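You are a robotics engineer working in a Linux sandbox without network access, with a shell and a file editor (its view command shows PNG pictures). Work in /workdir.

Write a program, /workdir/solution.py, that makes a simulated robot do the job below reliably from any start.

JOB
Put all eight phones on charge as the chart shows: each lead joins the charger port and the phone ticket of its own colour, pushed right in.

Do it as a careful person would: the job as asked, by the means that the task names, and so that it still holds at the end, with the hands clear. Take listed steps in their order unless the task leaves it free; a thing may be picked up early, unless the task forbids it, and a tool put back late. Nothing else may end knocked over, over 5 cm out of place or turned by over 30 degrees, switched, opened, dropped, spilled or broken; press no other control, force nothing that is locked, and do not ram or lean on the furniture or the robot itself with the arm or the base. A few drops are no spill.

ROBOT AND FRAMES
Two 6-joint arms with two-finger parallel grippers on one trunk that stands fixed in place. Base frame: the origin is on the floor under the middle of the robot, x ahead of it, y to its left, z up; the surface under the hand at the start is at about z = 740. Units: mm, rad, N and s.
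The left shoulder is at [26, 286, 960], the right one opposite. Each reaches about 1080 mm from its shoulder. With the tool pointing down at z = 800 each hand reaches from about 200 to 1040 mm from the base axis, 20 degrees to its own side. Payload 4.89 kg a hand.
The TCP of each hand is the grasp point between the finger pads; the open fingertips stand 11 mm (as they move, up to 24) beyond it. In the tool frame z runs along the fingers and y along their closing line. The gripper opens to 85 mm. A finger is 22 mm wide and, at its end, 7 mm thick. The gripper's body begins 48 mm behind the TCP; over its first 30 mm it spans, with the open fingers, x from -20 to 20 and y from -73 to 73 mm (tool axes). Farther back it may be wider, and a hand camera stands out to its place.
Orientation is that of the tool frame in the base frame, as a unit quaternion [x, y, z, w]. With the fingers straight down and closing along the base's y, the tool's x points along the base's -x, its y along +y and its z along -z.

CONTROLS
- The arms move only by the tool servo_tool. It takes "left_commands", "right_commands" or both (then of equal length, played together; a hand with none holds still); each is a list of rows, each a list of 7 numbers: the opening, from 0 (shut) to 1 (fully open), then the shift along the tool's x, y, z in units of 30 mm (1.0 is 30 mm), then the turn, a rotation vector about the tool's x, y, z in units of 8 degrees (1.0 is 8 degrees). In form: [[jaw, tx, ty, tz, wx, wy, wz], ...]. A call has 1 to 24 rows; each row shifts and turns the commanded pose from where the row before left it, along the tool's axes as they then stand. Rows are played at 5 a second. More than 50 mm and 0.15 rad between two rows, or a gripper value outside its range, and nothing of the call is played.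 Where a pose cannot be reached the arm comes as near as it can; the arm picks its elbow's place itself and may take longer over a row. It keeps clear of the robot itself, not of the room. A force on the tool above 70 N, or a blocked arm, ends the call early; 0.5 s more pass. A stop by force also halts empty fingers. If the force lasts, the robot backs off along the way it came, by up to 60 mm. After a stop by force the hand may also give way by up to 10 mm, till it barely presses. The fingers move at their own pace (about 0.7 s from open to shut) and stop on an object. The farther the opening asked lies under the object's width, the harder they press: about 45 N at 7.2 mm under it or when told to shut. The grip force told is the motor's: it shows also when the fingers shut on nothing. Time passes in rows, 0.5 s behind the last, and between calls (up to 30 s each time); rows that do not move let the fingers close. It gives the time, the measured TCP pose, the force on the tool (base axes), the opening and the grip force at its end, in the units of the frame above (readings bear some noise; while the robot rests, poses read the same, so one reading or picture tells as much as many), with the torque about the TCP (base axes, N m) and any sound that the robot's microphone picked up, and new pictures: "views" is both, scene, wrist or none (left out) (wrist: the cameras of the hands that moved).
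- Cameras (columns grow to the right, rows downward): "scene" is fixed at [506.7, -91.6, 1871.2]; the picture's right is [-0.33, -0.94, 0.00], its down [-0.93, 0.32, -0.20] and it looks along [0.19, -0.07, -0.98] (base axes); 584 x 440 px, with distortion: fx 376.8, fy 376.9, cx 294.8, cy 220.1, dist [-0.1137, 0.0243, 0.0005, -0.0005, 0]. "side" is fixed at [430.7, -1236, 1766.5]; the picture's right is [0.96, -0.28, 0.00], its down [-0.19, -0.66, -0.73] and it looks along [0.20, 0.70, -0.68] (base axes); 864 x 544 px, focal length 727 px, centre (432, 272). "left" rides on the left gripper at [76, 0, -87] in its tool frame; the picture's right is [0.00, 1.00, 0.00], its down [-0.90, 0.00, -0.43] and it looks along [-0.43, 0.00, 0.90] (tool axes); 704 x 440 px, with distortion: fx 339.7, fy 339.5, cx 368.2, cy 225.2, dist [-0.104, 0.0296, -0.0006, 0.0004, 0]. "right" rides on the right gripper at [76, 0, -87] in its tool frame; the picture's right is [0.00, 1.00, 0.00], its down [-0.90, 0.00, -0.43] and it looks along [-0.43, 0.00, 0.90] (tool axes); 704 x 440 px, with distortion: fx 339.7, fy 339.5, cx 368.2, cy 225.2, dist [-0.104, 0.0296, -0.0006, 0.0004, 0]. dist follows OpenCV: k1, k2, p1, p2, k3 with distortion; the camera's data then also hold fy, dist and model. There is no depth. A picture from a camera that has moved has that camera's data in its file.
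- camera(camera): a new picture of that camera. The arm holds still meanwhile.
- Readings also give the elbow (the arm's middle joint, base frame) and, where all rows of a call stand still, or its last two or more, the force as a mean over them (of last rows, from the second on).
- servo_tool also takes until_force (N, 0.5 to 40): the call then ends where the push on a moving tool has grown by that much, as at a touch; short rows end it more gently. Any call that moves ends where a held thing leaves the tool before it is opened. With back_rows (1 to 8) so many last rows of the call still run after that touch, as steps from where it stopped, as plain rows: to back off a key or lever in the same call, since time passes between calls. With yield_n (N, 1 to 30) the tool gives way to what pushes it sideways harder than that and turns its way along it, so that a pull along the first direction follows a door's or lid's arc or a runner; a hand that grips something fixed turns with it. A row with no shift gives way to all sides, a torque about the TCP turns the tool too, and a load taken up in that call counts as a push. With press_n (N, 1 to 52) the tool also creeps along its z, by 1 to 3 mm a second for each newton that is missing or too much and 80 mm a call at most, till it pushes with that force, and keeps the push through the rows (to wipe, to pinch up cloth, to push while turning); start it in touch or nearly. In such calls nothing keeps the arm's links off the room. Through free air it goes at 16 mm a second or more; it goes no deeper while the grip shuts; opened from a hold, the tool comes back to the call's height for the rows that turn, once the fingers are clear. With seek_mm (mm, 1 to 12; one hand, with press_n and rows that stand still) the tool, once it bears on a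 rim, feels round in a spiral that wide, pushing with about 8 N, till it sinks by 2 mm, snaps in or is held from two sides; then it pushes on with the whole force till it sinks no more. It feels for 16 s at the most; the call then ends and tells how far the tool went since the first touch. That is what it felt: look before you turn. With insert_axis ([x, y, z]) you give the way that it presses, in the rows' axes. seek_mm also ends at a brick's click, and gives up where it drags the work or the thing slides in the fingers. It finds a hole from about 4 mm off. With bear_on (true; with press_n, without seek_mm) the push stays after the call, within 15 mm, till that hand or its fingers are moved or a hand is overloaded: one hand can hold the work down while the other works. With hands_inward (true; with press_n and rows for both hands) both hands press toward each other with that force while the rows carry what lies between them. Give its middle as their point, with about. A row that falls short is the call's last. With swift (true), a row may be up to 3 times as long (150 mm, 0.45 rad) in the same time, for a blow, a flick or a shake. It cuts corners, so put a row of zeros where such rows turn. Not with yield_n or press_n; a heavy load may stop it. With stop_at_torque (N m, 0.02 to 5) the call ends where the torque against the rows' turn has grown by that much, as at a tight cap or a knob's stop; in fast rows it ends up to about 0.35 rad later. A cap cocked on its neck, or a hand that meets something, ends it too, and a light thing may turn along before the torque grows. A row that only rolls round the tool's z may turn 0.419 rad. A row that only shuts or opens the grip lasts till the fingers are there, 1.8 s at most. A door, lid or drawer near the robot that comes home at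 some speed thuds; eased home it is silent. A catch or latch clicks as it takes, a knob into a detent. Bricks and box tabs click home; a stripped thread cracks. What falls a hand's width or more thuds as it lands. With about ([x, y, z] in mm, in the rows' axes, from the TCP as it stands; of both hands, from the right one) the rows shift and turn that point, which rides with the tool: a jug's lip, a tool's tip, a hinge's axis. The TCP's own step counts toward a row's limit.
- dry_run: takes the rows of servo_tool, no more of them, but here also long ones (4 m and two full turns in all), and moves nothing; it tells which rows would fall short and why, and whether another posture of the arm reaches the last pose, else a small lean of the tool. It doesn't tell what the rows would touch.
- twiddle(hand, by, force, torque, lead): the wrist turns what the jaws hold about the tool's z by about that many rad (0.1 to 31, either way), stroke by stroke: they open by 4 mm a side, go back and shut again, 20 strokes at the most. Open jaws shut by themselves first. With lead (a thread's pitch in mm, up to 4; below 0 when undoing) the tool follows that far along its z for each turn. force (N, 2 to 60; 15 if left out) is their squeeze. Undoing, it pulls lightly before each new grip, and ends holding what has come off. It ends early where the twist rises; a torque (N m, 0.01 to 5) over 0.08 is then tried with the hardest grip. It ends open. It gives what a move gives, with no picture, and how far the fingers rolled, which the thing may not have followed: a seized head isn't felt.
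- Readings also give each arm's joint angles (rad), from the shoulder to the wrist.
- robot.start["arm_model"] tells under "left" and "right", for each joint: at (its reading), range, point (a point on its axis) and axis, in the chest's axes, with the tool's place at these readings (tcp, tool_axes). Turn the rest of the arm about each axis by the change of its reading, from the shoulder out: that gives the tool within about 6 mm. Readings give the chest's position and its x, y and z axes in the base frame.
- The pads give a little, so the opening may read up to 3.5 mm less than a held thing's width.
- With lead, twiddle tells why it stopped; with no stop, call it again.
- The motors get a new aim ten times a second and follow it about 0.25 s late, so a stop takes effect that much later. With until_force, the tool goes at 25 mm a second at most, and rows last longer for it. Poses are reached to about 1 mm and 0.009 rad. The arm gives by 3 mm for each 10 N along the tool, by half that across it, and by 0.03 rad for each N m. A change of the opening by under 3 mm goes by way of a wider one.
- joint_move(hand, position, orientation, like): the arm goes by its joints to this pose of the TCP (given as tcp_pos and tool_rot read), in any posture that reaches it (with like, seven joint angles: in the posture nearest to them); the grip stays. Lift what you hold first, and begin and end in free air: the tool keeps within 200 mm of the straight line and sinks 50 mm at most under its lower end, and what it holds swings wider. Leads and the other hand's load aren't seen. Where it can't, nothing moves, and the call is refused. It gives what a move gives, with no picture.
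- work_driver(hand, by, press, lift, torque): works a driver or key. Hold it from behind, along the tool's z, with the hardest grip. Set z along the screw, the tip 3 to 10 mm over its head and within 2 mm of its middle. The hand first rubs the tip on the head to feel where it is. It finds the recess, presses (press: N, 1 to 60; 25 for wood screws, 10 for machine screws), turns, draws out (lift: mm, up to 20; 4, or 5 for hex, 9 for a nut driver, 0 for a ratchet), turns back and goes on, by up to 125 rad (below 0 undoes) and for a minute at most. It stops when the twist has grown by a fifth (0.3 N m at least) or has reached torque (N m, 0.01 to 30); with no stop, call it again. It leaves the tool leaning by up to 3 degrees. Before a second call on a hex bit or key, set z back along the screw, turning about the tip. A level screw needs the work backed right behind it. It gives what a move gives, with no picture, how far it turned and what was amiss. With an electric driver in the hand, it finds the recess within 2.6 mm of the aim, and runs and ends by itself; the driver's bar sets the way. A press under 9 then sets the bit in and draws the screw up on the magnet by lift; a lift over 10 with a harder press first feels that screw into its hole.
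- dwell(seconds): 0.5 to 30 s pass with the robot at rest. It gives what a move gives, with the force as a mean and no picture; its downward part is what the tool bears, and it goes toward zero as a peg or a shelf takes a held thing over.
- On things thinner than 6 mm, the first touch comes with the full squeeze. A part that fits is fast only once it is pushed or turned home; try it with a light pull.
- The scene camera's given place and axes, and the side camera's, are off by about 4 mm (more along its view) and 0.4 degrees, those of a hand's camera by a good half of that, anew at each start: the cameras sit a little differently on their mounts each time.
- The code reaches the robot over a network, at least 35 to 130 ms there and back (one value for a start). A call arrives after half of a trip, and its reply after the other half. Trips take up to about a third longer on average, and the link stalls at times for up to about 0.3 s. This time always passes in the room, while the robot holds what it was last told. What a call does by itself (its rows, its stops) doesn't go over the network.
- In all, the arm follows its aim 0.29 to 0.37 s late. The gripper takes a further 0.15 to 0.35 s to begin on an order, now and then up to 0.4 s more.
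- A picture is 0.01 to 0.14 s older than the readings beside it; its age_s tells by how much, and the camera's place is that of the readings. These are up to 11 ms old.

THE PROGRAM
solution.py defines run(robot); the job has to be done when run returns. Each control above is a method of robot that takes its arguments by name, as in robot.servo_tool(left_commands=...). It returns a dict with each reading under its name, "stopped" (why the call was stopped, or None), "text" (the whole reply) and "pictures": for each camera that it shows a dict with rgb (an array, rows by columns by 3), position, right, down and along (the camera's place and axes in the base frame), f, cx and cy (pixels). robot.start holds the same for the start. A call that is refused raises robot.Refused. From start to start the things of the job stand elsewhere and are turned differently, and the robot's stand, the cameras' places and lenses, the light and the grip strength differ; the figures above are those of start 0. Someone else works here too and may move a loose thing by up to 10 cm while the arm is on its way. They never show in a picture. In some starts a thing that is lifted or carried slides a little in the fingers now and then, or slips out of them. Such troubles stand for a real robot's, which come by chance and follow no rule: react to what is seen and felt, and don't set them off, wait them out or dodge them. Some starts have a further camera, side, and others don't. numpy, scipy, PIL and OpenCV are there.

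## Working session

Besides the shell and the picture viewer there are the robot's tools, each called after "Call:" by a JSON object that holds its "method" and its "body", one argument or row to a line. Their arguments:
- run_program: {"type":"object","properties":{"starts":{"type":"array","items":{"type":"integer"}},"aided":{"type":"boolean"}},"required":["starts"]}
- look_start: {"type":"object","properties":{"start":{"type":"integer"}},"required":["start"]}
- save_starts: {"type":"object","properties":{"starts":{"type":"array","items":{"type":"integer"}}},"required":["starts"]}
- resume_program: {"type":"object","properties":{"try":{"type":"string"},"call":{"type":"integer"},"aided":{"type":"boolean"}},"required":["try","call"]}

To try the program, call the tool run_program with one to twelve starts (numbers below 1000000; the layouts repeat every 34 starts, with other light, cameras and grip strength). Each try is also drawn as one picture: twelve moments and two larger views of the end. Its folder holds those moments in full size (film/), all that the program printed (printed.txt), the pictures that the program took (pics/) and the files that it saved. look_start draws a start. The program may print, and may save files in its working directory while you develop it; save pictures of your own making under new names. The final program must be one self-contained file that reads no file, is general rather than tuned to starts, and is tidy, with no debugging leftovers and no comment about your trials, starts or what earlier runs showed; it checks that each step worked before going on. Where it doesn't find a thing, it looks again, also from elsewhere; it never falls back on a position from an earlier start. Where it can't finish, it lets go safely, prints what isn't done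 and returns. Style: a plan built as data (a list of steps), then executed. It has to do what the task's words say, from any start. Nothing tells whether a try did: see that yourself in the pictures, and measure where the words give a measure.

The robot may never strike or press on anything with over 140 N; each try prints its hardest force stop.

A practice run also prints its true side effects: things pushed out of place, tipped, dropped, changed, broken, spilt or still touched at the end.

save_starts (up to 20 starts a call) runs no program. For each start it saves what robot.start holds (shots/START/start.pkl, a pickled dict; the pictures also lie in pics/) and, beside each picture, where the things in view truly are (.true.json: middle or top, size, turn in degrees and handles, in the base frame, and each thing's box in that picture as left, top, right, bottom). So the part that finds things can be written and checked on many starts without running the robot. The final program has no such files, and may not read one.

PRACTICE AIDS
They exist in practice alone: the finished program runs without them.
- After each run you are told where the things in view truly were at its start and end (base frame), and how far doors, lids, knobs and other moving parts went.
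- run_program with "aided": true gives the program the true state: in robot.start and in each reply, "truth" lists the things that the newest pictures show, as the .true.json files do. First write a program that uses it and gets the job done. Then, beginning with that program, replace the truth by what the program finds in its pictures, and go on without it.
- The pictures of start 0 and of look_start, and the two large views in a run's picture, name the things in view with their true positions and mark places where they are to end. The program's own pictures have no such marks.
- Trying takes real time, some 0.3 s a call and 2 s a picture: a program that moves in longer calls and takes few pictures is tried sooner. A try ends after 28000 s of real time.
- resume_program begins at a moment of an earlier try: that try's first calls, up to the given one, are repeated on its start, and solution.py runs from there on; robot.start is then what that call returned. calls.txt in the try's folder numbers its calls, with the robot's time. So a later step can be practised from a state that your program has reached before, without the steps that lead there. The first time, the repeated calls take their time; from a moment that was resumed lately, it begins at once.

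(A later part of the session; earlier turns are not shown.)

```bash
cd /workdir && ls && ls dev tmp runs && wc -l dev/*.py && cat build.sh mk.sh && cat dev/p1_base.py
```

```text
build.sh
data
dev
mk.sh
pics
runs
shots
solution.py
start0
tmp
dev:
base0.py
geo.py
p1_base.py
p2_plug.py
p3_phone.py
p4_arm.py
p5_job.py
tools.py
x_debug.py
x_hang.py
x_survey.py
x_tol.py

runs:
003_start0
004_start0
005_start1
005_start16
005_start21
005_start27
005_start28
005_start29
006_start0
007_start0
008_start0
009_start0
010_start0
010_start2
010_start7
010_start8
011_start0
011_start1
011_start2
011_start27
011_start29
011_start3
011_start7
011_start8
012_start14
012_start3
012_start8
013_start11
013_start8
014_start11

tmp:
a.png
after.py
b.png
c.png
cal5.pkl
calls.py
chargers.pkl
e1.py
e2.py
e3.py
e4.py
e5.py
e6.py
l11.txt
l8.txt
lib_all.py
m0.png
m18.png
m27.png
m9.png
mm.py
mont.py
t1.py
t2.py
t3.py
t4.py
t5.py
t6.py
t7.py
t8.py
tab.py
tab2.py
top.py
tr.py
up.py
v.py
x0.npy
   40 dev/base0.py
   49 dev/geo.py
  337 dev/p1_base.py
  257 dev/p2_plug.py
   61 dev/p3_phone.py
  143 dev/p4_arm.py
  426 dev/p5_job.py
   36 dev/tools.py
   39 dev/x_debug.py
   52 dev/x_hang.py
   19 dev/x_survey.py
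   19 dev/x_tol.py
 1478 total
#!/bin/bash
cd /workdir
if [ "$1" = final ]; then cat dev/p[0-9]_*.py | grep -v '#D$' > solution.py; else cat dev/p[0-9]_*.py dev/x_debug.py > solution.py; fi
python -m pyflakes solution.py 2>/dev/null; python -c "import solution" && wc -l solution.py
#!/bin/bash
cd /workdir; cat dev/p[0-9]_*.py dev/$1 dev/x_debug.py > solution.py; python -c "import solution" && wc -l solution.py
"""Puts eight phones on charge: each lead goes from the charger port to the phone of its colour.

Units are mm, degrees and N. A hand's pose is (x, y, z, heading, lean, roll): the fingers point
down, the camera rides behind them, and a held plug points along the heading.
"""
from collections import namedtuple
from itertools import product

import cv2
import numpy as np
from scipy.optimize import least_squares
from scipy.spatial.transform import Rotation

HANDS = ("left", "right")
COLOURS = ("red", "orange", "yellow", "green", "blue", "purple", "pink", "white")  # ports, from the left
HUES = {"red": (348, 374), "orange": (14, 43), "yellow": (43, 80), "green": (90, 175),
        "blue": (195, 248), "purple": (248, 294), "pink": (294, 348)}

# The charger and the rack, from the middle of the row of ports; x is the way in.
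PORT_PITCH = 45.0
PORT_HEIGHT = 30.0
FRONT_LABEL = (28.0, 22.0)
TOP_LABEL = (28.0, 25.0)
TOP_LABEL_AT = (15.45, 20.1)
CHARGER_BOX = np.array([[0.0, -187.0, -30.0], [55.0, 187.0, 20.0]])
RACK_BOX = np.array([[79.0, -316.0, 28.0], [250.0, 316.0, 52.0]])
TABLE_FRONT = -300.0
PHONE_FACE = 80.0
SOCKET_HEIGHT = {"flat": 40.3, "round": 43.3}
TICKETS = {"flat": ((93.0, 111.0), 45.0), "round": ((144.0, 152.0), 51.0)}    # x range and z, by the phone's socket
TICKET_WIDTH = 33
SOCKET_SIZE = {"usb": (13.2, 5.7), "flat": (9.6, 3.6), "round": (4.6, 4.6)}

# A plug's body (length, width, thickness, corner radius) and the length of its metal tip.
Shape = namedtuple("Shape", "length width thick corner tip")
SHAPES = {"usb": Shape(22.0, 16.0, 8.0, 2.0, 9.0), "flat": Shape(20.0, 12.0, 6.5, 2.5, 7.0),
          "round": Shape(22.0, 9.0, 9.0, 2.5, 14.0)}
SLEEVE = (10.0, 2.9, 2.1)   # length and radii of the sleeve between body and cable
CABLE_RADIUS = 1.8

FINGER_REACH = 23.7     # fingertips beyond the TCP when nearly shut
FINGER_WIDTH = 22.0
FINGER_THICK = 7.0
FULL_OPENING = 85.0
CAMERA_AT = (-75.7, 0.0, 87.4)      # from the TCP, with x along the heading and z up
FINGER_ROW = 255        # the fingers hide nothing above this row of a hand's picture
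GRIP_BACK = 14.0        # the fingers' middle behind a plug's front face
TRAVEL_HEIGHT = 135.0   # of the TCP over the table; the fingers then clear all leads and phones
LANE = -165.0           # leads are dragged along the table this far before the charger
UP = np.array([0.0, 0.0, 1.0])


class Trouble(Exception):
    """A step didn't work this time."""


class Stuck(Trouble):
    """A plug can't be taken where it lies."""


# ---------------------------------------------------------------- geometry

def attitude(heading, lean=0.0, roll=0.0):
    """Axes of a thing that points along the heading with its nose raised by lean."""
    return Rotation.from_euler("ZYX", [heading, -lean, roll], degrees=True).as_matrix()


def tool_axes(pose):
    return attitude(*pose[3:6]) * [-1.0, 1.0, -1.0]


def angles_of(axes):
    heading, dip, roll = Rotation.from_matrix(axes).as_euler("ZYX", degrees=True)
    return np.array([heading, -dip, roll])


def wrap(angle):
    return (angle + 180.0) % 360.0 - 180.0


def unit(vectors):
    return vectors / np.maximum(np.linalg.norm(vectors, axis=-1, keepdims=True), 1e-9)


def sample(image, pixels):
    """The image's values at an array of (column, row) places; zero outside it."""
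    flat = pixels.reshape(-1, pixels.shape[-2], 2).astype(np.float32)
    values = cv2.remap(image, flat[..., 0], flat[..., 1], cv2.INTER_LINEAR)
    return values.reshape(pixels.shape[:-1] + image.shape[2:])


def ramp(values, low, high):
    return np.clip((values - low) / (high - low), 0.0, 1.0)


def disc(diameter):
    return cv2.getStructuringElement(cv2.MORPH_ELLIPSE, (diameter, diameter))


# ---------------------------------------------------------------- pictures

class View:
    """A picture with the camera that took it."""

    def __init__(self, picture, mount=None):
        self.rgb = np.asarray(picture["rgb"], np.float32)
        self.size = np.array(self.rgb.shape[1::-1])
        self.focal = np.array([picture["f"], picture.get("fy", picture["f"])])
        self.centre = np.array([picture["cx"], picture["cy"]])
        self.dist = np.array(picture.get("dist", np.zeros(5)), float)
        self.told_place = np.array(picture["position"], float)
        told = np.array([picture["right"], picture["down"], picture["along"]], float).T
        self.told_axes = Rotation.from_matrix(told).as_matrix()
        self.remount(np.zeros(6) if mount is None else mount)
        self.maps = {}
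        self.grey = self.table_colour()

    def remount(self, mount):
        """Corrects the told pose by a shift (mm) and a turn (0.01 rad) in the camera's axes."""
        self.place = self.told_place + self.told_axes @ mount[:3]
        self.axes = self.told_axes @ Rotation.from_rotvec(mount[3:] / 100).as_matrix()
        return self

    def project(self, points):
        local = (np.asarray(points, float) - self.place) @ self.axes
        depth = np.maximum(local[..., 2], 1.0)
        x, y = local[..., 0] / depth, local[..., 1] / depth
        k1, k2, p1, p2, k3 = self.dist
        r = np.minimum(x * x + y * y, 4.0)
        scale = 1 + r * (k1 + r * (k2 + r * k3))
        bent = np.stack([x * scale + 2 * p1 * x * y + p2 * (r + 2 * x * x),
                         y * scale + p1 * (r + 2 * y * y) + 2 * p2 * x * y], -1)
        return bent * self.focal + self.centre

    def inside(self, pixels, margin=3):
        return ((pixels > margin) & (pixels < self.size - 1 - margin)).all(-1)

    def table_colour(self):
        """The colour of the grey table, which fills most of the brighter part of a picture."""
        pixels = self.rgb[:int(0.62 * self.size[1]):4, ::4].reshape(-1, 3)
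        top = pixels.max(1)
        plain = pixels[top - pixels.min(1) < 0.22 * top]
        if len(plain) < 100:
            plain = pixels
        level = plain.sum(1)
        return np.median(plain[level >= 0.7 * np.percentile(level, 85)], 0)

    def tones(self):
        """Hue, chroma, saturation and lightness, with the table as a neutral grey of lightness 1."""
        if "tones" not in self.maps:
            light, grey = (-np.log(1 - values / 262) for values in (cv2.GaussianBlur(self.rgb, (0, 0), 0.6), self.grey))
            even = ((1 - np.exp(-light * grey.mean() / grey)) / (1 - np.exp(-grey.mean()))).astype(np.float32)
            top, bottom = even.max(2), even.min(2)
            hue = cv2.cvtColor(even, cv2.COLOR_RGB2HSV)[..., 0]
            self.maps["tones"] = hue, top - bottom, (top - bottom) / (top + 0.12), even.mean(2)
        return self.maps["tones"]

    def hue_match(self, colour):
        low, high = HUES[colour]
        return ramp((high - low) / 2 - np.abs(wrap(self.tones()[0] - (low + high) / 2)), -3, 3)

    def likeness(self, colour):
        """How much each pixel looks like that colour, from 0 to 1."""
        if colour not in self.maps:
            _, _, saturation, level = self.tones()
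            if colour == "white":
                floor = cv2.blur(cv2.morphologyEx(level, cv2.MORPH_OPEN, disc(45)), (15, 15))
                usual = cv2.medianBlur(np.clip(100 * level, 0, 255).astype(np.uint8), 71) / 100
                lifted = level / (np.maximum(floor, usual) + 0.02)
                like = ramp(lifted, 1.08, 1.2) * ramp(saturation, 0.16, 0.09) * ramp(level, 0.45, 0.65)
            else:
                full = 0.18 if colour == "pink" else 0.34
                like = self.hue_match(colour) * ramp(saturation, 0.3 * full, full)
            self.maps[colour] = like.astype(np.float32)
        return self.maps[colour]

    def signal(self, colour):
        """An image that falls steeply at the outline of a thing of that colour."""
        if (colour, "signal") not in self.maps:
            _, chroma, saturation, level = self.tones()
            if colour == "white":
                signal = 0.8 * np.sqrt(np.maximum(level - chroma, 0.0)) * ramp(saturation, 0.4, 0.15)
            else:
                gain = 1.5 if colour == "pink" else 1.0
                signal = gain * self.hue_match(colour) * np.maximum(np.sqrt(chroma * saturation) - 0.03, 0.0)
            self.maps[colour, "signal"] = signal.astype(np.float32)
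        return self.maps[colour, "signal"]


def level_grid(x_range, y_range, z, step):
    """Points of a level rectangle, with x down the rows and y along the columns."""
    x, y = np.meshgrid(np.arange(*x_range, step), np.arange(*y_range, step), indexing="ij")
    return np.stack([x, y, np.full_like(x, z, dtype=float)], -1)


def image_normals(view, points, outward, along):
    """Pixels of edge points, and the edges' outward normals in the picture."""
    pixels = view.project(points)
    tangent = unit(view.project(points + 0.1 * along) - pixels)
    normals = tangent[:, ::-1] * [-1, 1]
    side = ((view.project(points + 0.1 * outward) - pixels) * normals).sum(1)
    return pixels, normals * np.sign(side)[:, None]


def peak(values, places):
    """Place and height of each row's highest value, between the samples."""
    best = np.clip(values.argmax(1), 1, len(places) - 2)
    before, at, after = (values[np.arange(len(best)), best + shift] for shift in (-1, 0, 1))
    shift = np.clip(0.5 * (before - after) / np.minimum(before - 2 * at + after, -1e-6), -1, 1)
    return places[best] + shift * (places[1] - places[0]), at


def falling_edges(image, pixels, normals, reach):
    """How far along each normal the image falls most steeply, and by how much a pixel."""
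    steps = np.arange(-reach - 1, reach + 1.01, 0.25)
    profile = sample(image, pixels[:, None] + steps[:, None] * normals[:, None])
    return peak(profile[:, :-4] - profile[:, 4:], steps[2:-2])


# ---------------------------------------------------------------- the charger

class Site:
    """The charger's frame."""

    def __init__(self, x, y, z, heading):
        self.origin = np.array([x, y, z], float)
        self.heading = float(heading)
        self.axes = attitude(heading)
        self.table = z - PORT_HEIGHT
        self.boxes = {"charger": CHARGER_BOX, "rack": RACK_BOX}     # and each plug that is in its socket

    def to_base(self, local):
        return np.asarray(local, float) @ self.axes.T + self.origin

    def to_local(self, points):
        return (np.asarray(points, float) - self.origin) @ self.axes

    def pose(self, x, y, height, heading=0.0, lean=0.0):
        """A hand's pose at a height over the table."""
        return np.r_[self.to_base([x, y, height - PORT_HEIGHT]), self.heading + heading, lean, 0.0]

    def room_round(self, points):
        """The least distance of the points from the charger, the rack and the plugs in them."""
        local = self.to_local(points)
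        return min(np.linalg.norm(np.maximum(np.maximum(low - local, local - high), 0), axis=-1).min()
                   for low, high in self.boxes.values())

    def hides(self, eye, points):
        """Which points those things cover for that eye."""
        start = self.to_local(eye)
        way = self.to_local(points) - start
        way = np.where(np.abs(way) < 1e-6, 1e-6, way)
        hidden = False
        for box in self.boxes.values():
            low, high = (box[0] - start) / way, (box[1] - start) / way
            enter, leave = np.minimum(low, high).max(-1), np.maximum(low, high).min(-1)
            hidden = hidden | (enter < leave) & (enter < 1) & (leave > 0)
        return hidden


def port_y(colour):
    return (3.5 - COLOURS.index(colour)) * PORT_PITCH


def spot_charger(views, table):
    """The rough place of the row of coloured labels on the charger's top, or None."""
    step = 3.0
    grid = level_grid((450, 1100), (-750, 550), table + PORT_HEIGHT + TOP_LABEL_AT[1], step)
    pixels = [view.project(grid) for view in views]
    patches = {}
    for colour in HUES:
        seen = [cv2.blur(sample(view.likeness(colour), at), (7, 7)) for view, at in zip(views, pixels)]
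        patches[colour] = 0.7 * np.max(seen, 0) + 0.3 * np.mean(seen, 0)
    best, site = 3.5, None
    for heading in np.arange(-20, 20.1, 1.0):
        axes = attitude(heading)
        score = 0
        for colour, patch in patches.items():
            dx, dy, _ = axes @ [TOP_LABEL_AT[0], port_y(colour), 0] / step
            score = score + cv2.warpAffine(patch, np.float32([[1, 0, -dy], [0, 1, -dx]]), patch.shape[::-1])
        cell = np.unravel_index(score.argmax(), score.shape)
        if score[cell] > best:
            best, site = score[cell], Site(*grid[cell][:2], table + PORT_HEIGHT, heading)
    return site


def rectangle_edges(width, height, corner, step):
    """Rows of (a, b, outward a, outward b) along the straight parts of a rectangle."""
    rows = []
    for sign in (-1, 1):
        for a in np.linspace(corner - width / 2, width / 2 - corner, int((width - 2 * corner) / step) + 1):
            rows.append((a, sign * height / 2, 0, sign))
        for b in np.linspace(corner - height / 2, height / 2 - corner, int((height - 2 * corner) / step) + 1):
            rows.append((sign * width / 2, b, sign, 0))
    return np.array(rows, float)


def label_edges():
    """Points, outward normals and tangents of the edges of the charger's labels."""
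    parts = []
    for size, second, (x, z) in ((FRONT_LABEL, UP, (0, 0)), (TOP_LABEL, np.eye(3)[0], TOP_LABEL_AT)):
        edges = rectangle_edges(*size, 4.0, 4.0)
        plane = np.array([[0.0, 1.0, 0.0], second])
        for colour in COLOURS:
            parts.append([edges[:, :2] @ plane + [x, port_y(colour), z], edges[:, 2:] @ plane, edges[:, :1:-1] @ plane])
    return [np.vstack(part) for part in zip(*parts)]


def fit_charger(views, site):
    """Fits the charger and the hand cameras' mounts to the labels' edges.

    views maps each hand to its pictures. Gives the site, the mounts and the share of edges that agree.
    """
    points, outward, along = label_edges()
    hands = list(views)
    pairs = [(4 + 6 * index, view, view.rgb.sum(2)) for index, hand in enumerate(hands) for view in views[hand]]
    guess = np.r_[site.origin, site.heading, np.zeros(6 * len(hands))]
    height = site.origin[2]
    for reach in (14, 10, 6, 3, 2, 1.5):
        site = Site(*guess[:4])
        found = []
        for at, view, light in pairs:
            pixels, normals = image_normals(view.remount(guess[at:at + 6]), site.to_base(points),
                                            outward @ site.axes.T, along @ site.axes.T)
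            offset, fall = falling_edges(light, pixels, normals, reach)
            good = (fall > 20) & (np.abs(offset) < reach) & view.inside(pixels, reach + 2)
            found.append((good, (pixels + offset[:, None] * normals)[good], normals[good]))

        def misfit(x):
            placed = Site(*x[:4]).to_base(points)
            gaps = [((view.remount(x[at:at + 6]).project(placed[good]) - target) * normals).sum(1)
                    for (at, view, _), (good, target, normals) in zip(pairs, found)]
            return np.concatenate(gaps + [[3.0 * (x[2] - height)], x[4:] * np.tile([.2, .2, .2, .8, .8, .8], len(hands))])

        guess = least_squares(misfit, guess, loss="cauchy", f_scale=reach / 4, max_nfev=12).x
    agree = np.mean(np.abs(misfit(guess)) < 0.6)
    return Site(*guess[:4]), {hand: guess[4 + 6 * i:10 + 6 * i] for i, hand in enumerate(hands)}, agree
```

```bash
cd /workdir && cat dev/p2_plug.py
```

```text
# ---------------------------------------------------------------- the plugs
# A plug's pose is (x, y, z, heading, lean, roll) of the middle of its body's front face.

def ring(x, width, thick, corner):
    """Points round a rounded rectangle across a plug's axis."""
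    turn = np.radians((np.arange(4)[:, None] * 90 + np.arange(0, 91, 30)).ravel())
    quarter = np.repeat([[1, 1], [-1, 1], [-1, -1], [1, -1]], 4, 0)
    points = quarter * [width / 2 - corner, thick / 2 - corner] + corner * np.c_[np.cos(turn), np.sin(turn)]
    return np.c_[np.full(len(points), x), points]


def solids(kind):
    """Corner points of a plug's body and of its sleeve."""
    shape = SHAPES[kind]
    length, wide, narrow = SLEEVE
    body = [ring(x, shape.width, shape.thick, shape.corner) for x in (-0.2, 0.2 - shape.length)]
    sleeve = [ring(-shape.length - back, 2 * radius, 2 * radius, radius) for back, radius in ((0, wide), (length, narrow))]
    return np.vstack(body), np.vstack(sleeve)


def placed(pose, points):
    return np.asarray(points, float) @ attitude(*pose[3:6]).T + pose[:3]


def outline(view, kind, pose, spacing=1.2):
    """Points (in the plug's axes) on the plug's outline in a picture, and its normals there."""
    hulls = []
    for corners in solids(kind):
        pixels = view.project(placed(pose, corners)).astype(np.float32)
        order = cv2.convexHull(pixels, returnPoints=False).ravel()
        hulls.append((corners[order], pixels[order]))
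    points, normals = [], []
    for index, (corners, pixels) in enumerate(hulls):
        ahead = np.roll(np.arange(len(corners)), -1)
        run = np.r_[0, np.cumsum(np.linalg.norm(pixels[ahead] - pixels, axis=1))]
        apart = spacing * view.focal[0] / np.linalg.norm(pose[:3] - view.place)
        at = np.arange(0, run[-1], max(apart, run[-1] / 200))
        edge = np.searchsorted(run, at, "right") - 1
        part = ((at - run[edge]) / np.maximum(np.diff(run)[edge], 1e-6))[:, None]
        on = corners[edge] * (1 - part) + corners[ahead][edge] * part
        seen = pixels[edge] * (1 - part) + pixels[ahead][edge] * part
        normal = unit(pixels[ahead] - pixels)[edge][:, ::-1] * [1, -1]
        normal *= np.sign(((seen - pixels.mean(0)) * normal).sum(1))[:, None]
        free = np.array([cv2.pointPolygonTest(hulls[1 - index][1], (float(u), float(v)), True) < -0.6 * apart
                         for u, v in seen], bool)
        free &= on[:, 0] > 0.3 - SHAPES[kind].length - SLEEVE[0]
        points.append(on[free])
        normals.append(normal[free])
    return np.vstack(points), np.vstack(normals)


def edge_strength(fall):
    return np.clip((fall - 0.008) / 0.03, 0.0, 1.0)


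def fit_plug(views, colour, kind, start, spread, reaches=(4.0, 2.5, 1.5), table=None, around=None):
    """Fits a plug's pose to its outline in the pictures; gives the pose and the share of the outline that agrees.

    spread tells how far the pose may be from around (or from start), along the plug's own axes.
    """
    pose = np.array(start, float)
    around = pose.copy() if around is None else np.array(around, float)
    axes, body = attitude(*around[3:]), solids(kind)[0]
    for reach in reaches:
        found, count = [], 0
        for view in views:
            points, normals = outline(view, kind, pose)
            pixels = view.project(placed(pose, points))
            offset, fall = falling_edges(view.signal(colour), pixels, normals, reach)
            weight = edge_strength(fall) * (np.abs(offset) < reach) * view.inside(pixels)
            found.append((view, points, pixels + offset[:, None] * normals, normals, weight))
            count += view.inside(pixels).sum()

        def gaps(x):
            return [((view.project(placed(x, points)) - target) * normals).sum(1) for view, points, target, normals, _ in found]

        def misfit(x):
            scale = max(0.5, reach / 3)
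            soft = [0.8 * weight * np.sign(gap) * scale * np.sqrt(np.log1p((gap / scale) ** 2))
                    for gap, (*_, weight) in zip(gaps(x), found)]
            prior = np.r_[(x[:3] - around[:3]) @ axes, x[3:] - around[3:]] / spread
            resting = []
            if table is not None:
                lift = placed(x, body)[:, 2].min() - table
                resting = [4 * lift if lift < 0 else np.sqrt(2 * np.log1p((lift / 0.4) ** 2))]
            return np.concatenate(soft + [prior, resting])

        pose = least_squares(misfit, pose, x_scale=[1, 1, 1, 3, 3, 6], diff_step=None, max_nfev=12).x
    agree = sum((weight * (np.abs(gap) < 1.0)).sum() for gap, (*_, weight) in zip(gaps(pose), found))
    return pose, agree / max(count, 20)


def silhouette_kernel(kind, heading, slope, size):
    """A lying plug as it shows on a map of 1 mm cells, and the length of its outline."""
    shape, fine = SHAPES[kind], 4
    kernel = np.zeros((size * fine, size * fine), np.uint8)
    back = -shape.length - SLEEVE[0]
    cable = np.vstack([ring(x, 2 * CABLE_RADIUS, 2 * CABLE_RADIUS, CABLE_RADIUS) for x in (back, back - 4)])
    for corners in (*solids(kind), cable):
        points = (corners + [shape.length / 2, 0, 0]) @ attitude(heading).T
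        cells = (points[:, :2] + points[:, 2:] * slope + size / 2) * fine - 0.5
        cv2.fillConvexPoly(kernel, cv2.convexHull(np.round(cells[:, ::-1]).astype(np.int32)), 255)
    length = cv2.arcLength(cv2.findContours(kernel, cv2.RETR_EXTERNAL, cv2.CHAIN_APPROX_TC89_L1)[0][0], True) / fine
    return cv2.resize(kernel.astype(np.float32) / 255, (size, size), interpolation=cv2.INTER_AREA), length


def best_lie(view, colour, kind, spot):
    """The pose of a lying plug near the spot whose outline best follows the picture's edges, and its score."""
    size, slack = 61, 11
    half = size // 2 + slack
    grid = level_grid((spot[0] - half, spot[0] + half + 0.5), (spot[1] - half, spot[1] + half + 0.5), spot[2], 1.0)
    signal = cv2.GaussianBlur(sample(view.signal(colour), view.project(grid)), (0, 0), 0.7)
    down, across = np.gradient(signal)
    steep = np.hypot(down, across) + 1e-6
    edge = edge_strength(steep * 0.7) / steep
    outflow = -(np.gradient(down * edge, axis=0) + np.gradient(across * edge, axis=1)).astype(np.float32)
    slope = (spot[:2] - view.place[:2]) / (view.place[2] - spot[2])
    best = (-1.0, None)
    for heading in range(-180, 180, 9):
        kernel, length = silhouette_kernel(kind, heading, slope, size)
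        _, score, _, (column, row) = cv2.minMaxLoc(cv2.matchTemplate(outflow, kernel, cv2.TM_CCORR) / length)
        if score > best[0]:
            middle = spot + [row - slack, column - slack, 0]
            best = (score, np.r_[middle + attitude(heading)[:, 0] * SHAPES[kind].length / 2, heading, 0.0, 0.0])
    return best[1], best[0]


def body_colours(view, kind, pose):
    """The mean likeness of the plug's body to each colour."""
    shape = SHAPES[kind]
    x, y = np.meshgrid(np.linspace(1 - shape.length, -1, 12), np.linspace(0.7 - shape.width / 2, shape.width / 2 - 0.7, 9))
    pixels = view.project(placed(pose, np.stack([x, y, np.zeros_like(x)], -1)))
    return {colour: float(sample(view.likeness(colour), pixels).mean()) for colour in COLOURS}


def shows_colour(view, colour, kind, pose):
    shares = body_colours(view, kind, pose)
    if colour == "white":
        return shares.pop("white") > 0.4 and sum(shares.values()) < 0.22 and shares["pink"] < 0.1
    return shares[colour] > (0.2 if colour == "pink" else 0.6)


Sighting = namedtuple("Sighting", "pose score")


def middle_of(pose, kind):
    return placed(pose, [-SHAPES[kind].length / 2, 0, 0])


def open_table(view, site, grid):
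    """Which points just over the table a picture shows well."""
    local = site.to_local(grid)
    shown = view.inside(view.project(grid), 6) & (local[..., 0] > TABLE_FRONT - 30) & (local[..., 0] < 220)
    shown &= np.linalg.norm(grid - view.place, axis=-1) < min(560, 1.7 * (view.place[2] - site.table))
    return shown & ~site.hides(view.place, grid)


def spot_plugs(view, site, colour, kind, near=None):
    """The plugs of that colour and kind that seem to lie on the table in a picture, the best first."""
    centre, radius = (view.place, 400) if near is None else (near, 45)
    grid = level_grid(centre[0] + np.array([-radius, radius]), centre[1] + np.array([-radius, radius]), site.table + 4, 2.0)
    pixels = view.project(grid)
    bulk = cv2.GaussianBlur(sample(view.likeness(colour), pixels) * open_table(view, site, grid), (0, 0), 2.0)
    if colour == "white":
        level = sample(view.tones()[3], pixels)
        bulk *= level / (cv2.blur(level, (25, 25)) + 0.2)
    lies = []
    for _ in range(12 if colour == "white" else 6):
        _, height, _, (column, row) = cv2.minMaxLoc(bulk)
        if height < 0.35:
            break
        cv2.circle(bulk, (column, row), 8, 0.0, -1)
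        lies.append(Sighting(*best_lie(view, colour, kind, grid[row, column])))
    found = []
    for pose, score in sorted(lies, key=lambda lie: -lie.score)[:4]:
        if score > 0.35 and all(np.linalg.norm(pose[:2] - other.pose[:2]) > 10 for other in found):
            pose[2] = site.table + SHAPES[kind].thick / 2
            pose, agree = fit_plug([view], colour, kind, pose, (4, 4, 0.5, 8, 3, 5), (2.5, 1.5))
            if shows_colour(view, colour, kind, pose):
                found.append(Sighting(pose, (score + agree) / 2))
    return sorted(found, key=lambda sighting: -sighting.score)


def raised_to_match(view, other, colour, kind, pose):
    """The pose, slid along the line of sight of one picture to where it fits the other best."""
    sight = view.place - middle_of(pose, kind)
    shifts = np.arange(0, 90, 1.0)[:, None] * sight / sight[2]
    points, normals = outline(other, kind, pose)
    pixels = other.project(placed(pose, points) + shifts[:, None])
    fall = sample(other.signal(colour), pixels - 2 * normals) - sample(other.signal(colour), pixels + 2 * normals)
    score = np.clip(fall / 0.15, -0.5, 1.0).mean(1) - 0.001 * shifts[:, 2]
    return pose + np.r_[shifts[score.argmax()], 0, 0, 0]


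def measure_plug(views, site, colour, kind, near):
    """The pose in space of the plug near a spot, from two close pictures. It lies flat unless they show otherwise."""
    best = Sighting(None, 0.0)
    for view, other in (views, views[::-1]):
        for sighting in spot_plugs(view, site, colour, kind, near)[:2]:
            flat = np.r_[sighting.pose[:2], site.table + SHAPES[kind].thick / 2, sighting.pose[3], 0, 0]
            fits = [Sighting(*fit_plug(views, colour, kind, flat, (5, 5, 0.02, 10, 0.05, 0.05)))]
            if fits[0].score < 0.85:
                start = raised_to_match(view, other, colour, kind, sighting.pose)
                pose, agree = fit_plug(views, colour, kind, start, (5, 5, 6, 10, 12, 20), (5.0, 3.5, 2.5, 1.5), site.table)
                fits.append(Sighting(pose, agree - 0.12))
            for fit in fits:
                if fit.score > best.score and any(shows_colour(each, colour, kind, fit.pose) for each in views):
                    best = fit
            if best.score > 0.7:
                return best
    return best


# ---------------------------------------------------------------- the cables

def leads_through(views, points, colours=COLOURS, spared=None):
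    """How surely a lead of those colours runs through each point: it has to show there in every picture.

    spared is the kind and pose of a plug that doesn't count.
    """
    seen = []
    for view in views:
        pixels, counts = view.project(points), np.ones(view.size[::-1], np.float32)
        for corners in solids(spared[0]) if spared else ():
            hull = cv2.convexHull(np.round(view.project(placed(spared[1], corners))).astype(np.int32))
            cv2.polylines(cv2.fillConvexPoly(counts, hull, 0.0), [hull], True, 0.0, 5)
        seen.append([sample(view.likeness(colour) * counts, pixels) for colour in colours])
    return np.min(seen, 0).max(0)


def crowding(views, grid, spared=None):
    """How much lies at each point of a level grid, with the leads that hang over it counting less."""
    heights, weights = (0, 10, 19, 28, 37, 46, 55), (1.0, 0.4, 0.3, 0.3, 0.2, 0.2, 0.2)
    return sum(weight * leads_through(views, grid + height * UP, spared=spared) for height, weight in zip(heights, weights))


def cable_stretches(views, site, colour, near):
    """Poses on fairly straight and level stretches of a lead round a spot, heading toward that spot."""
    found = []
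    for height in np.arange(2.0, 75.0, 3.0):
        grid = level_grid(near[0] + np.array([-170, 130]), near[1] + np.array([-170, 170]), site.table + height, 1.5)
        points = grid[leads_through(views, grid, [colour]) > 0.5]
        found.append(points[~np.any([site.hides(view.place, points) for view in views], 0)])
    points = np.vstack(found)
    stretches = []
    for point in points[np.unique(np.round(points / 7), axis=0, return_index=True)[1]]:
        around = points[np.linalg.norm(points - point, axis=1) < 13]
        if len(around) < 20:
            continue
        middle = around.mean(0)
        spread, axes = np.linalg.eigh(np.cov(around.T * [[1], [1], [0.5]]))
        along = axes[:, 2] * np.sign(axes[:2, 2] @ (near - middle)[:2] + 1e-9)
        if spread[2] > 30 and spread[1] < 6 and abs(along[2]) < 0.3:
            stretches.append(np.r_[middle, np.degrees(np.arctan2(along[1], along[0])), 0, 0])
    return stretches
```

```bash
cd /workdir && cat dev/p3_phone.py dev/p4_arm.py
```

```text
# ---------------------------------------------------------------- the phones

Socket = namedtuple("Socket", "place kind")     # place is the middle of its mouth, in the site's frame


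def rim_contrast(views, site, kind, places):
    """How much a bright rim stands out round a dark hole at each of the places."""
    if kind == "round":
        turn = np.arange(12) * np.pi / 6
        edges = np.c_[np.cos(turn), np.sin(turn), np.cos(turn), np.sin(turn)] * [*np.divide(SOCKET_SIZE[kind], 2), 1, 1]
    else:
        edges = rectangle_edges(*SOCKET_SIZE[kind], 0.8, 1.0)
    rim, hole = (np.insert(edges[:, :2] + out * edges[:, 2:], 0, 0.0, 1) for out in (0.4, -0.6))
    total = 0
    for view in views:
        light = np.sqrt(view.rgb.mean(2))
        bright, dark = (sample(light, view.project(site.to_base(places[:, None] + part))) for part in (rim, hole))
        total = total + np.clip(bright - dark, -3, 3).mean(1)
    return total / len(views)


def fit_socket(views, site, socket, reach):
    """The socket as the pictures show it within reach of where it was thought to be, and how clearly."""
    mouth = site.to_base(socket.place)
    views = [view for view in views if view.inside(view.project(mouth), 15)
             and np.linalg.norm(mouth - view.place) < 330 and (mouth - view.place) @ site.axes[:, 0] > 60]
    if not views:
        return socket, 0.0
    place = socket.place
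    for span, step in ((np.array(reach, float), 0.5), (np.minimum(reach, 0.4), 0.2)):
        steps = [np.arange(-side, side + 0.01, step) for side in span]
        places = place + np.stack(np.meshgrid(*steps), -1).reshape(-1, 3)
        contrast = rim_contrast(views, site, socket.kind, places)
        place = places[contrast.argmax()]
    return Socket(place, socket.kind), contrast.max()


def find_phones(views, site):
    """Each colour's phone, found by its ticket, with the socket before that ticket."""
    y_range = (-420.0, 420.0)
    ys = np.arange(*y_range, 1.0)
    ticket = np.r_[np.full(6, -0.5 / 12), np.full(TICKET_WIDTH, 1 / TICKET_WIDTH), np.full(6, -0.5 / 12)]
    sockets = {}
    for colour in COLOURS:
        free = np.all([np.abs(ys - socket.place[1]) > 50 for socket in sockets.values()], 0)
        options = []
        for kind, (x_range, z) in TICKETS.items():
            strip = site.to_base(level_grid(x_range, y_range, z, 1.0))
            shown = np.max([np.convolve(sample(view.likeness(colour), view.project(strip)).mean(0), ticket, "same")
                            for view in views], 0) * free
            rough = Socket(np.array([PHONE_FACE, ys[shown.argmax()], SOCKET_HEIGHT[kind]]), kind)
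            if shown.max() > 0.4:
                socket, contrast = fit_socket(views, site, rough, (3, 6, 0))
                options.append((shown.max() * contrast, socket))
        log('phone', colour, [(round(float(q), 2), s.kind, s.place.round(1).tolist()) for q, s in options])  #D
        quality, sockets[colour] = max(options, key=lambda option: option[0], default=(0, None))
        if quality < 0.4:
            raise Trouble(f"the {colour} phone wasn't found")
    return sockets


# ---------------------------------------------------------------- the arms

Hold = namedtuple("Hold", "offset lean")    # a plug's front face from the TCP, and the hand's lean against it


def hand_for(plug, hold):
    """The hand's pose that brings a held plug to that pose."""
    angles = np.array([plug[3], plug[4] + hold.lean, 0.0])
    return np.r_[plug[:3] - attitude(*angles) @ hold.offset, angles]


def plug_in_hand(hand, hold):
    return np.r_[placed(hand, hold.offset), hand[3], hand[4] - hold.lean, hand[5]]


def hold_at(lean, depth=3.0, back=GRIP_BACK):
    """The hold with the fingertips that deep beyond the plug's axis."""
    return Hold(attitude(0, -lean) @ [back, 0, 0] - (FINGER_REACH - depth) * UP, lean)


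def raised(pose, height):
    return np.asarray(pose, float) + np.r_[height * UP, 0, 0, 0]


def gripper_hull(opening):
    """Points on the outside of the gripper and its camera, in the hand's axes."""
    gap = opening / 2
    heights, half_widths, half_lengths = zip((0, gap + 7, 11), (30, gap + 9, 11), (37, gap + 15, 13), (45, gap + 28, 19),
                                             (52, gap + 32, 20), (92, 66, 20), (110, 66, 38))
    points = [[x * np.interp(z, heights, half_lengths), y * np.interp(z, heights, half_widths), z - FINGER_REACH]
              for z in range(0, 111, 5) for x in (-1, 0, 1) for y in (-1, -0.5, 0, 0.5, 1)]
    return np.array(points + [[x, y, 70.0] for x in (-95, -60) for y in (-25, 0, 25)])


class Arm:
    """One arm, moved through lists of poses."""

    def __init__(self, robot, hand, sounds):
        self.robot, self.hand, self.sounds = robot, hand, sounds
        self.reading = robot.start
        self.opening = FULL_OPENING
        self.mount = np.zeros(6)
        self.side = 1.0 if hand == "left" else -1.0
        model = robot.start["arm_model"][hand]
        joints = np.array(model["point"], float)
        self.shoulder = joints[0] + robot.start["chest position"]
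        self.span = np.linalg.norm(joints[3] - joints[0]) + np.linalg.norm(joints[4] - joints[3])
        self.offset = np.linalg.norm(joints[5] - joints[4])
        along = np.array(model["tool_axes"][2], float)
        self.tool_length = (model["tcp"] - joints[5]) @ along
        self.wrist = np.linalg.norm(np.cross(joints[6] - joints[5], along))
        self.roll_limit = np.degrees(model["range"][6][1])
        self.rest = np.r_[self.shoulder + [400, self.side * 200, 70], 0, 0, 0]

    def read(self, name):
        return np.array(self.reading[f"{self.hand}_{name}"], float)

    @property
    def pose(self):
        angles = angles_of(Rotation.from_quat(self.read("tool_rot")).as_matrix() * [-1.0, 1.0, -1.0])
        joints = self.read("joint angles")
        wound = self.side * np.degrees(joints[6] - joints[0])
        angles[0] = wound + wrap(angles[0] - wound)
        return np.r_[self.read("tcp_pos"), angles]

    def stretch(self, pose):
        """How many mm the arm has to spare at that pose, and the bearing of its plane."""
        along = tool_axes(pose)[:, 2]
        wrist = pose[:3] - self.tool_length * along - self.shoulder
        bearing = np.arctan2(wrist[1], wrist[0]) + self.side * np.arcsin(min(1, self.offset / np.hypot(*wrist[:2])))
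        normal = np.array([-np.sin(bearing), np.cos(bearing), 0.0])
        link = wrist - self.wrist * unit(np.cross(along, normal))
        return self.span - np.linalg.norm(link - normal * (link @ normal)), np.degrees(bearing)

    def reaches(self, pose):
        return self.stretch(pose)[0] > 12

    def nearest(self, pose):
        """The pose, drawn toward the shoulder and turned as far as is needed to reach it."""
        pose = np.array(pose, float)
        while not self.reaches(pose):
            pose[:2] += 2 * unit(self.shoulder[:2] - pose[:2])
        bearing = self.stretch(pose)[1]
        pose[3] = bearing + np.clip(pose[3] - bearing, 9 - self.roll_limit, self.roll_limit - 9)
        return pose

    def unwound(self, pose):
        """The same pose, with its heading counted the way that the wrist turns to it."""
        bearing = self.stretch(pose)[1]
        return np.r_[pose[:3], bearing + wrap(pose[3] - bearing), pose[4:]]

    def note(self, reply):
        if reply.get("heard"):
            self.sounds.append(str(reply["heard"]))
        return reply

    def play(self, rows, **options):
        """Plays rows of shifts and turns with the present opening; tells whether they ran to the end."""
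        rows = [[float(self.opening / FULL_OPENING)] + [float(value) for value in row] for row in rows]
        for first in range(0, len(rows), 24):
            self.reading = self.note(self.robot.servo_tool(**{f"{self.hand}_commands": rows[first:first + 24]}, **options))
            if self.reading["stopped"]:
                return False
        return True

    def move(self, *poses, step=45.0, turn=8.2, rest=1, **options):
        """Goes through the poses in straight lines; tells whether nothing stopped it."""
        rows, last = [], self.pose
        for pose in poses:
            way = self.nearest(pose) - last
            count = int(np.ceil(max(np.linalg.norm(way[:3]) / step, np.linalg.norm(way[3:]) / turn, 1e-6)))
            for _ in range(count):
                axes, last = tool_axes(last), last + way / count
                twist = Rotation.from_matrix(axes.T @ tool_axes(last)).as_rotvec(degrees=True)
                rows.append(np.r_[axes.T @ way[:3] / count / 30, twist / 8])
        return self.play(rows + [np.zeros(6)] * rest, **options)

    def go(self, *poses, **options):
        """Like move, but it has to arrive."""
        if not self.move(*poses, **options):
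            raise Trouble(f"the {self.hand} hand was {self.reading['stopped'][:120]}")
        if np.linalg.norm(self.pose[:3] - self.nearest(poses[-1])[:3]) > 12:
            raise Trouble(f"the {self.hand} hand didn't arrive")

    def travel(self, pose, level):
        """Goes to a pose, keeping above that level on the way."""
        start = self.pose
        way = [raised(start, level - start[2])] if start[2] < level - 5 else []
        way += [raised(pose, level - pose[2])] if pose[2] < level - 5 else []
        self.go(*way, pose)

    def grip(self, opening):
        """Opens or shuts the fingers; gives the opening that they reach."""
        self.opening = opening
        self.play([np.zeros(6)])
        return float(self.read("grip_width"))

    def look(self):
        """A picture, placed by the hand's own pose."""
        picture = self.note(self.robot.camera(camera=self.hand))["pictures"][self.hand]
        return View(dict(picture, position=placed(self.pose, CAMERA_AT)), self.mount)
```

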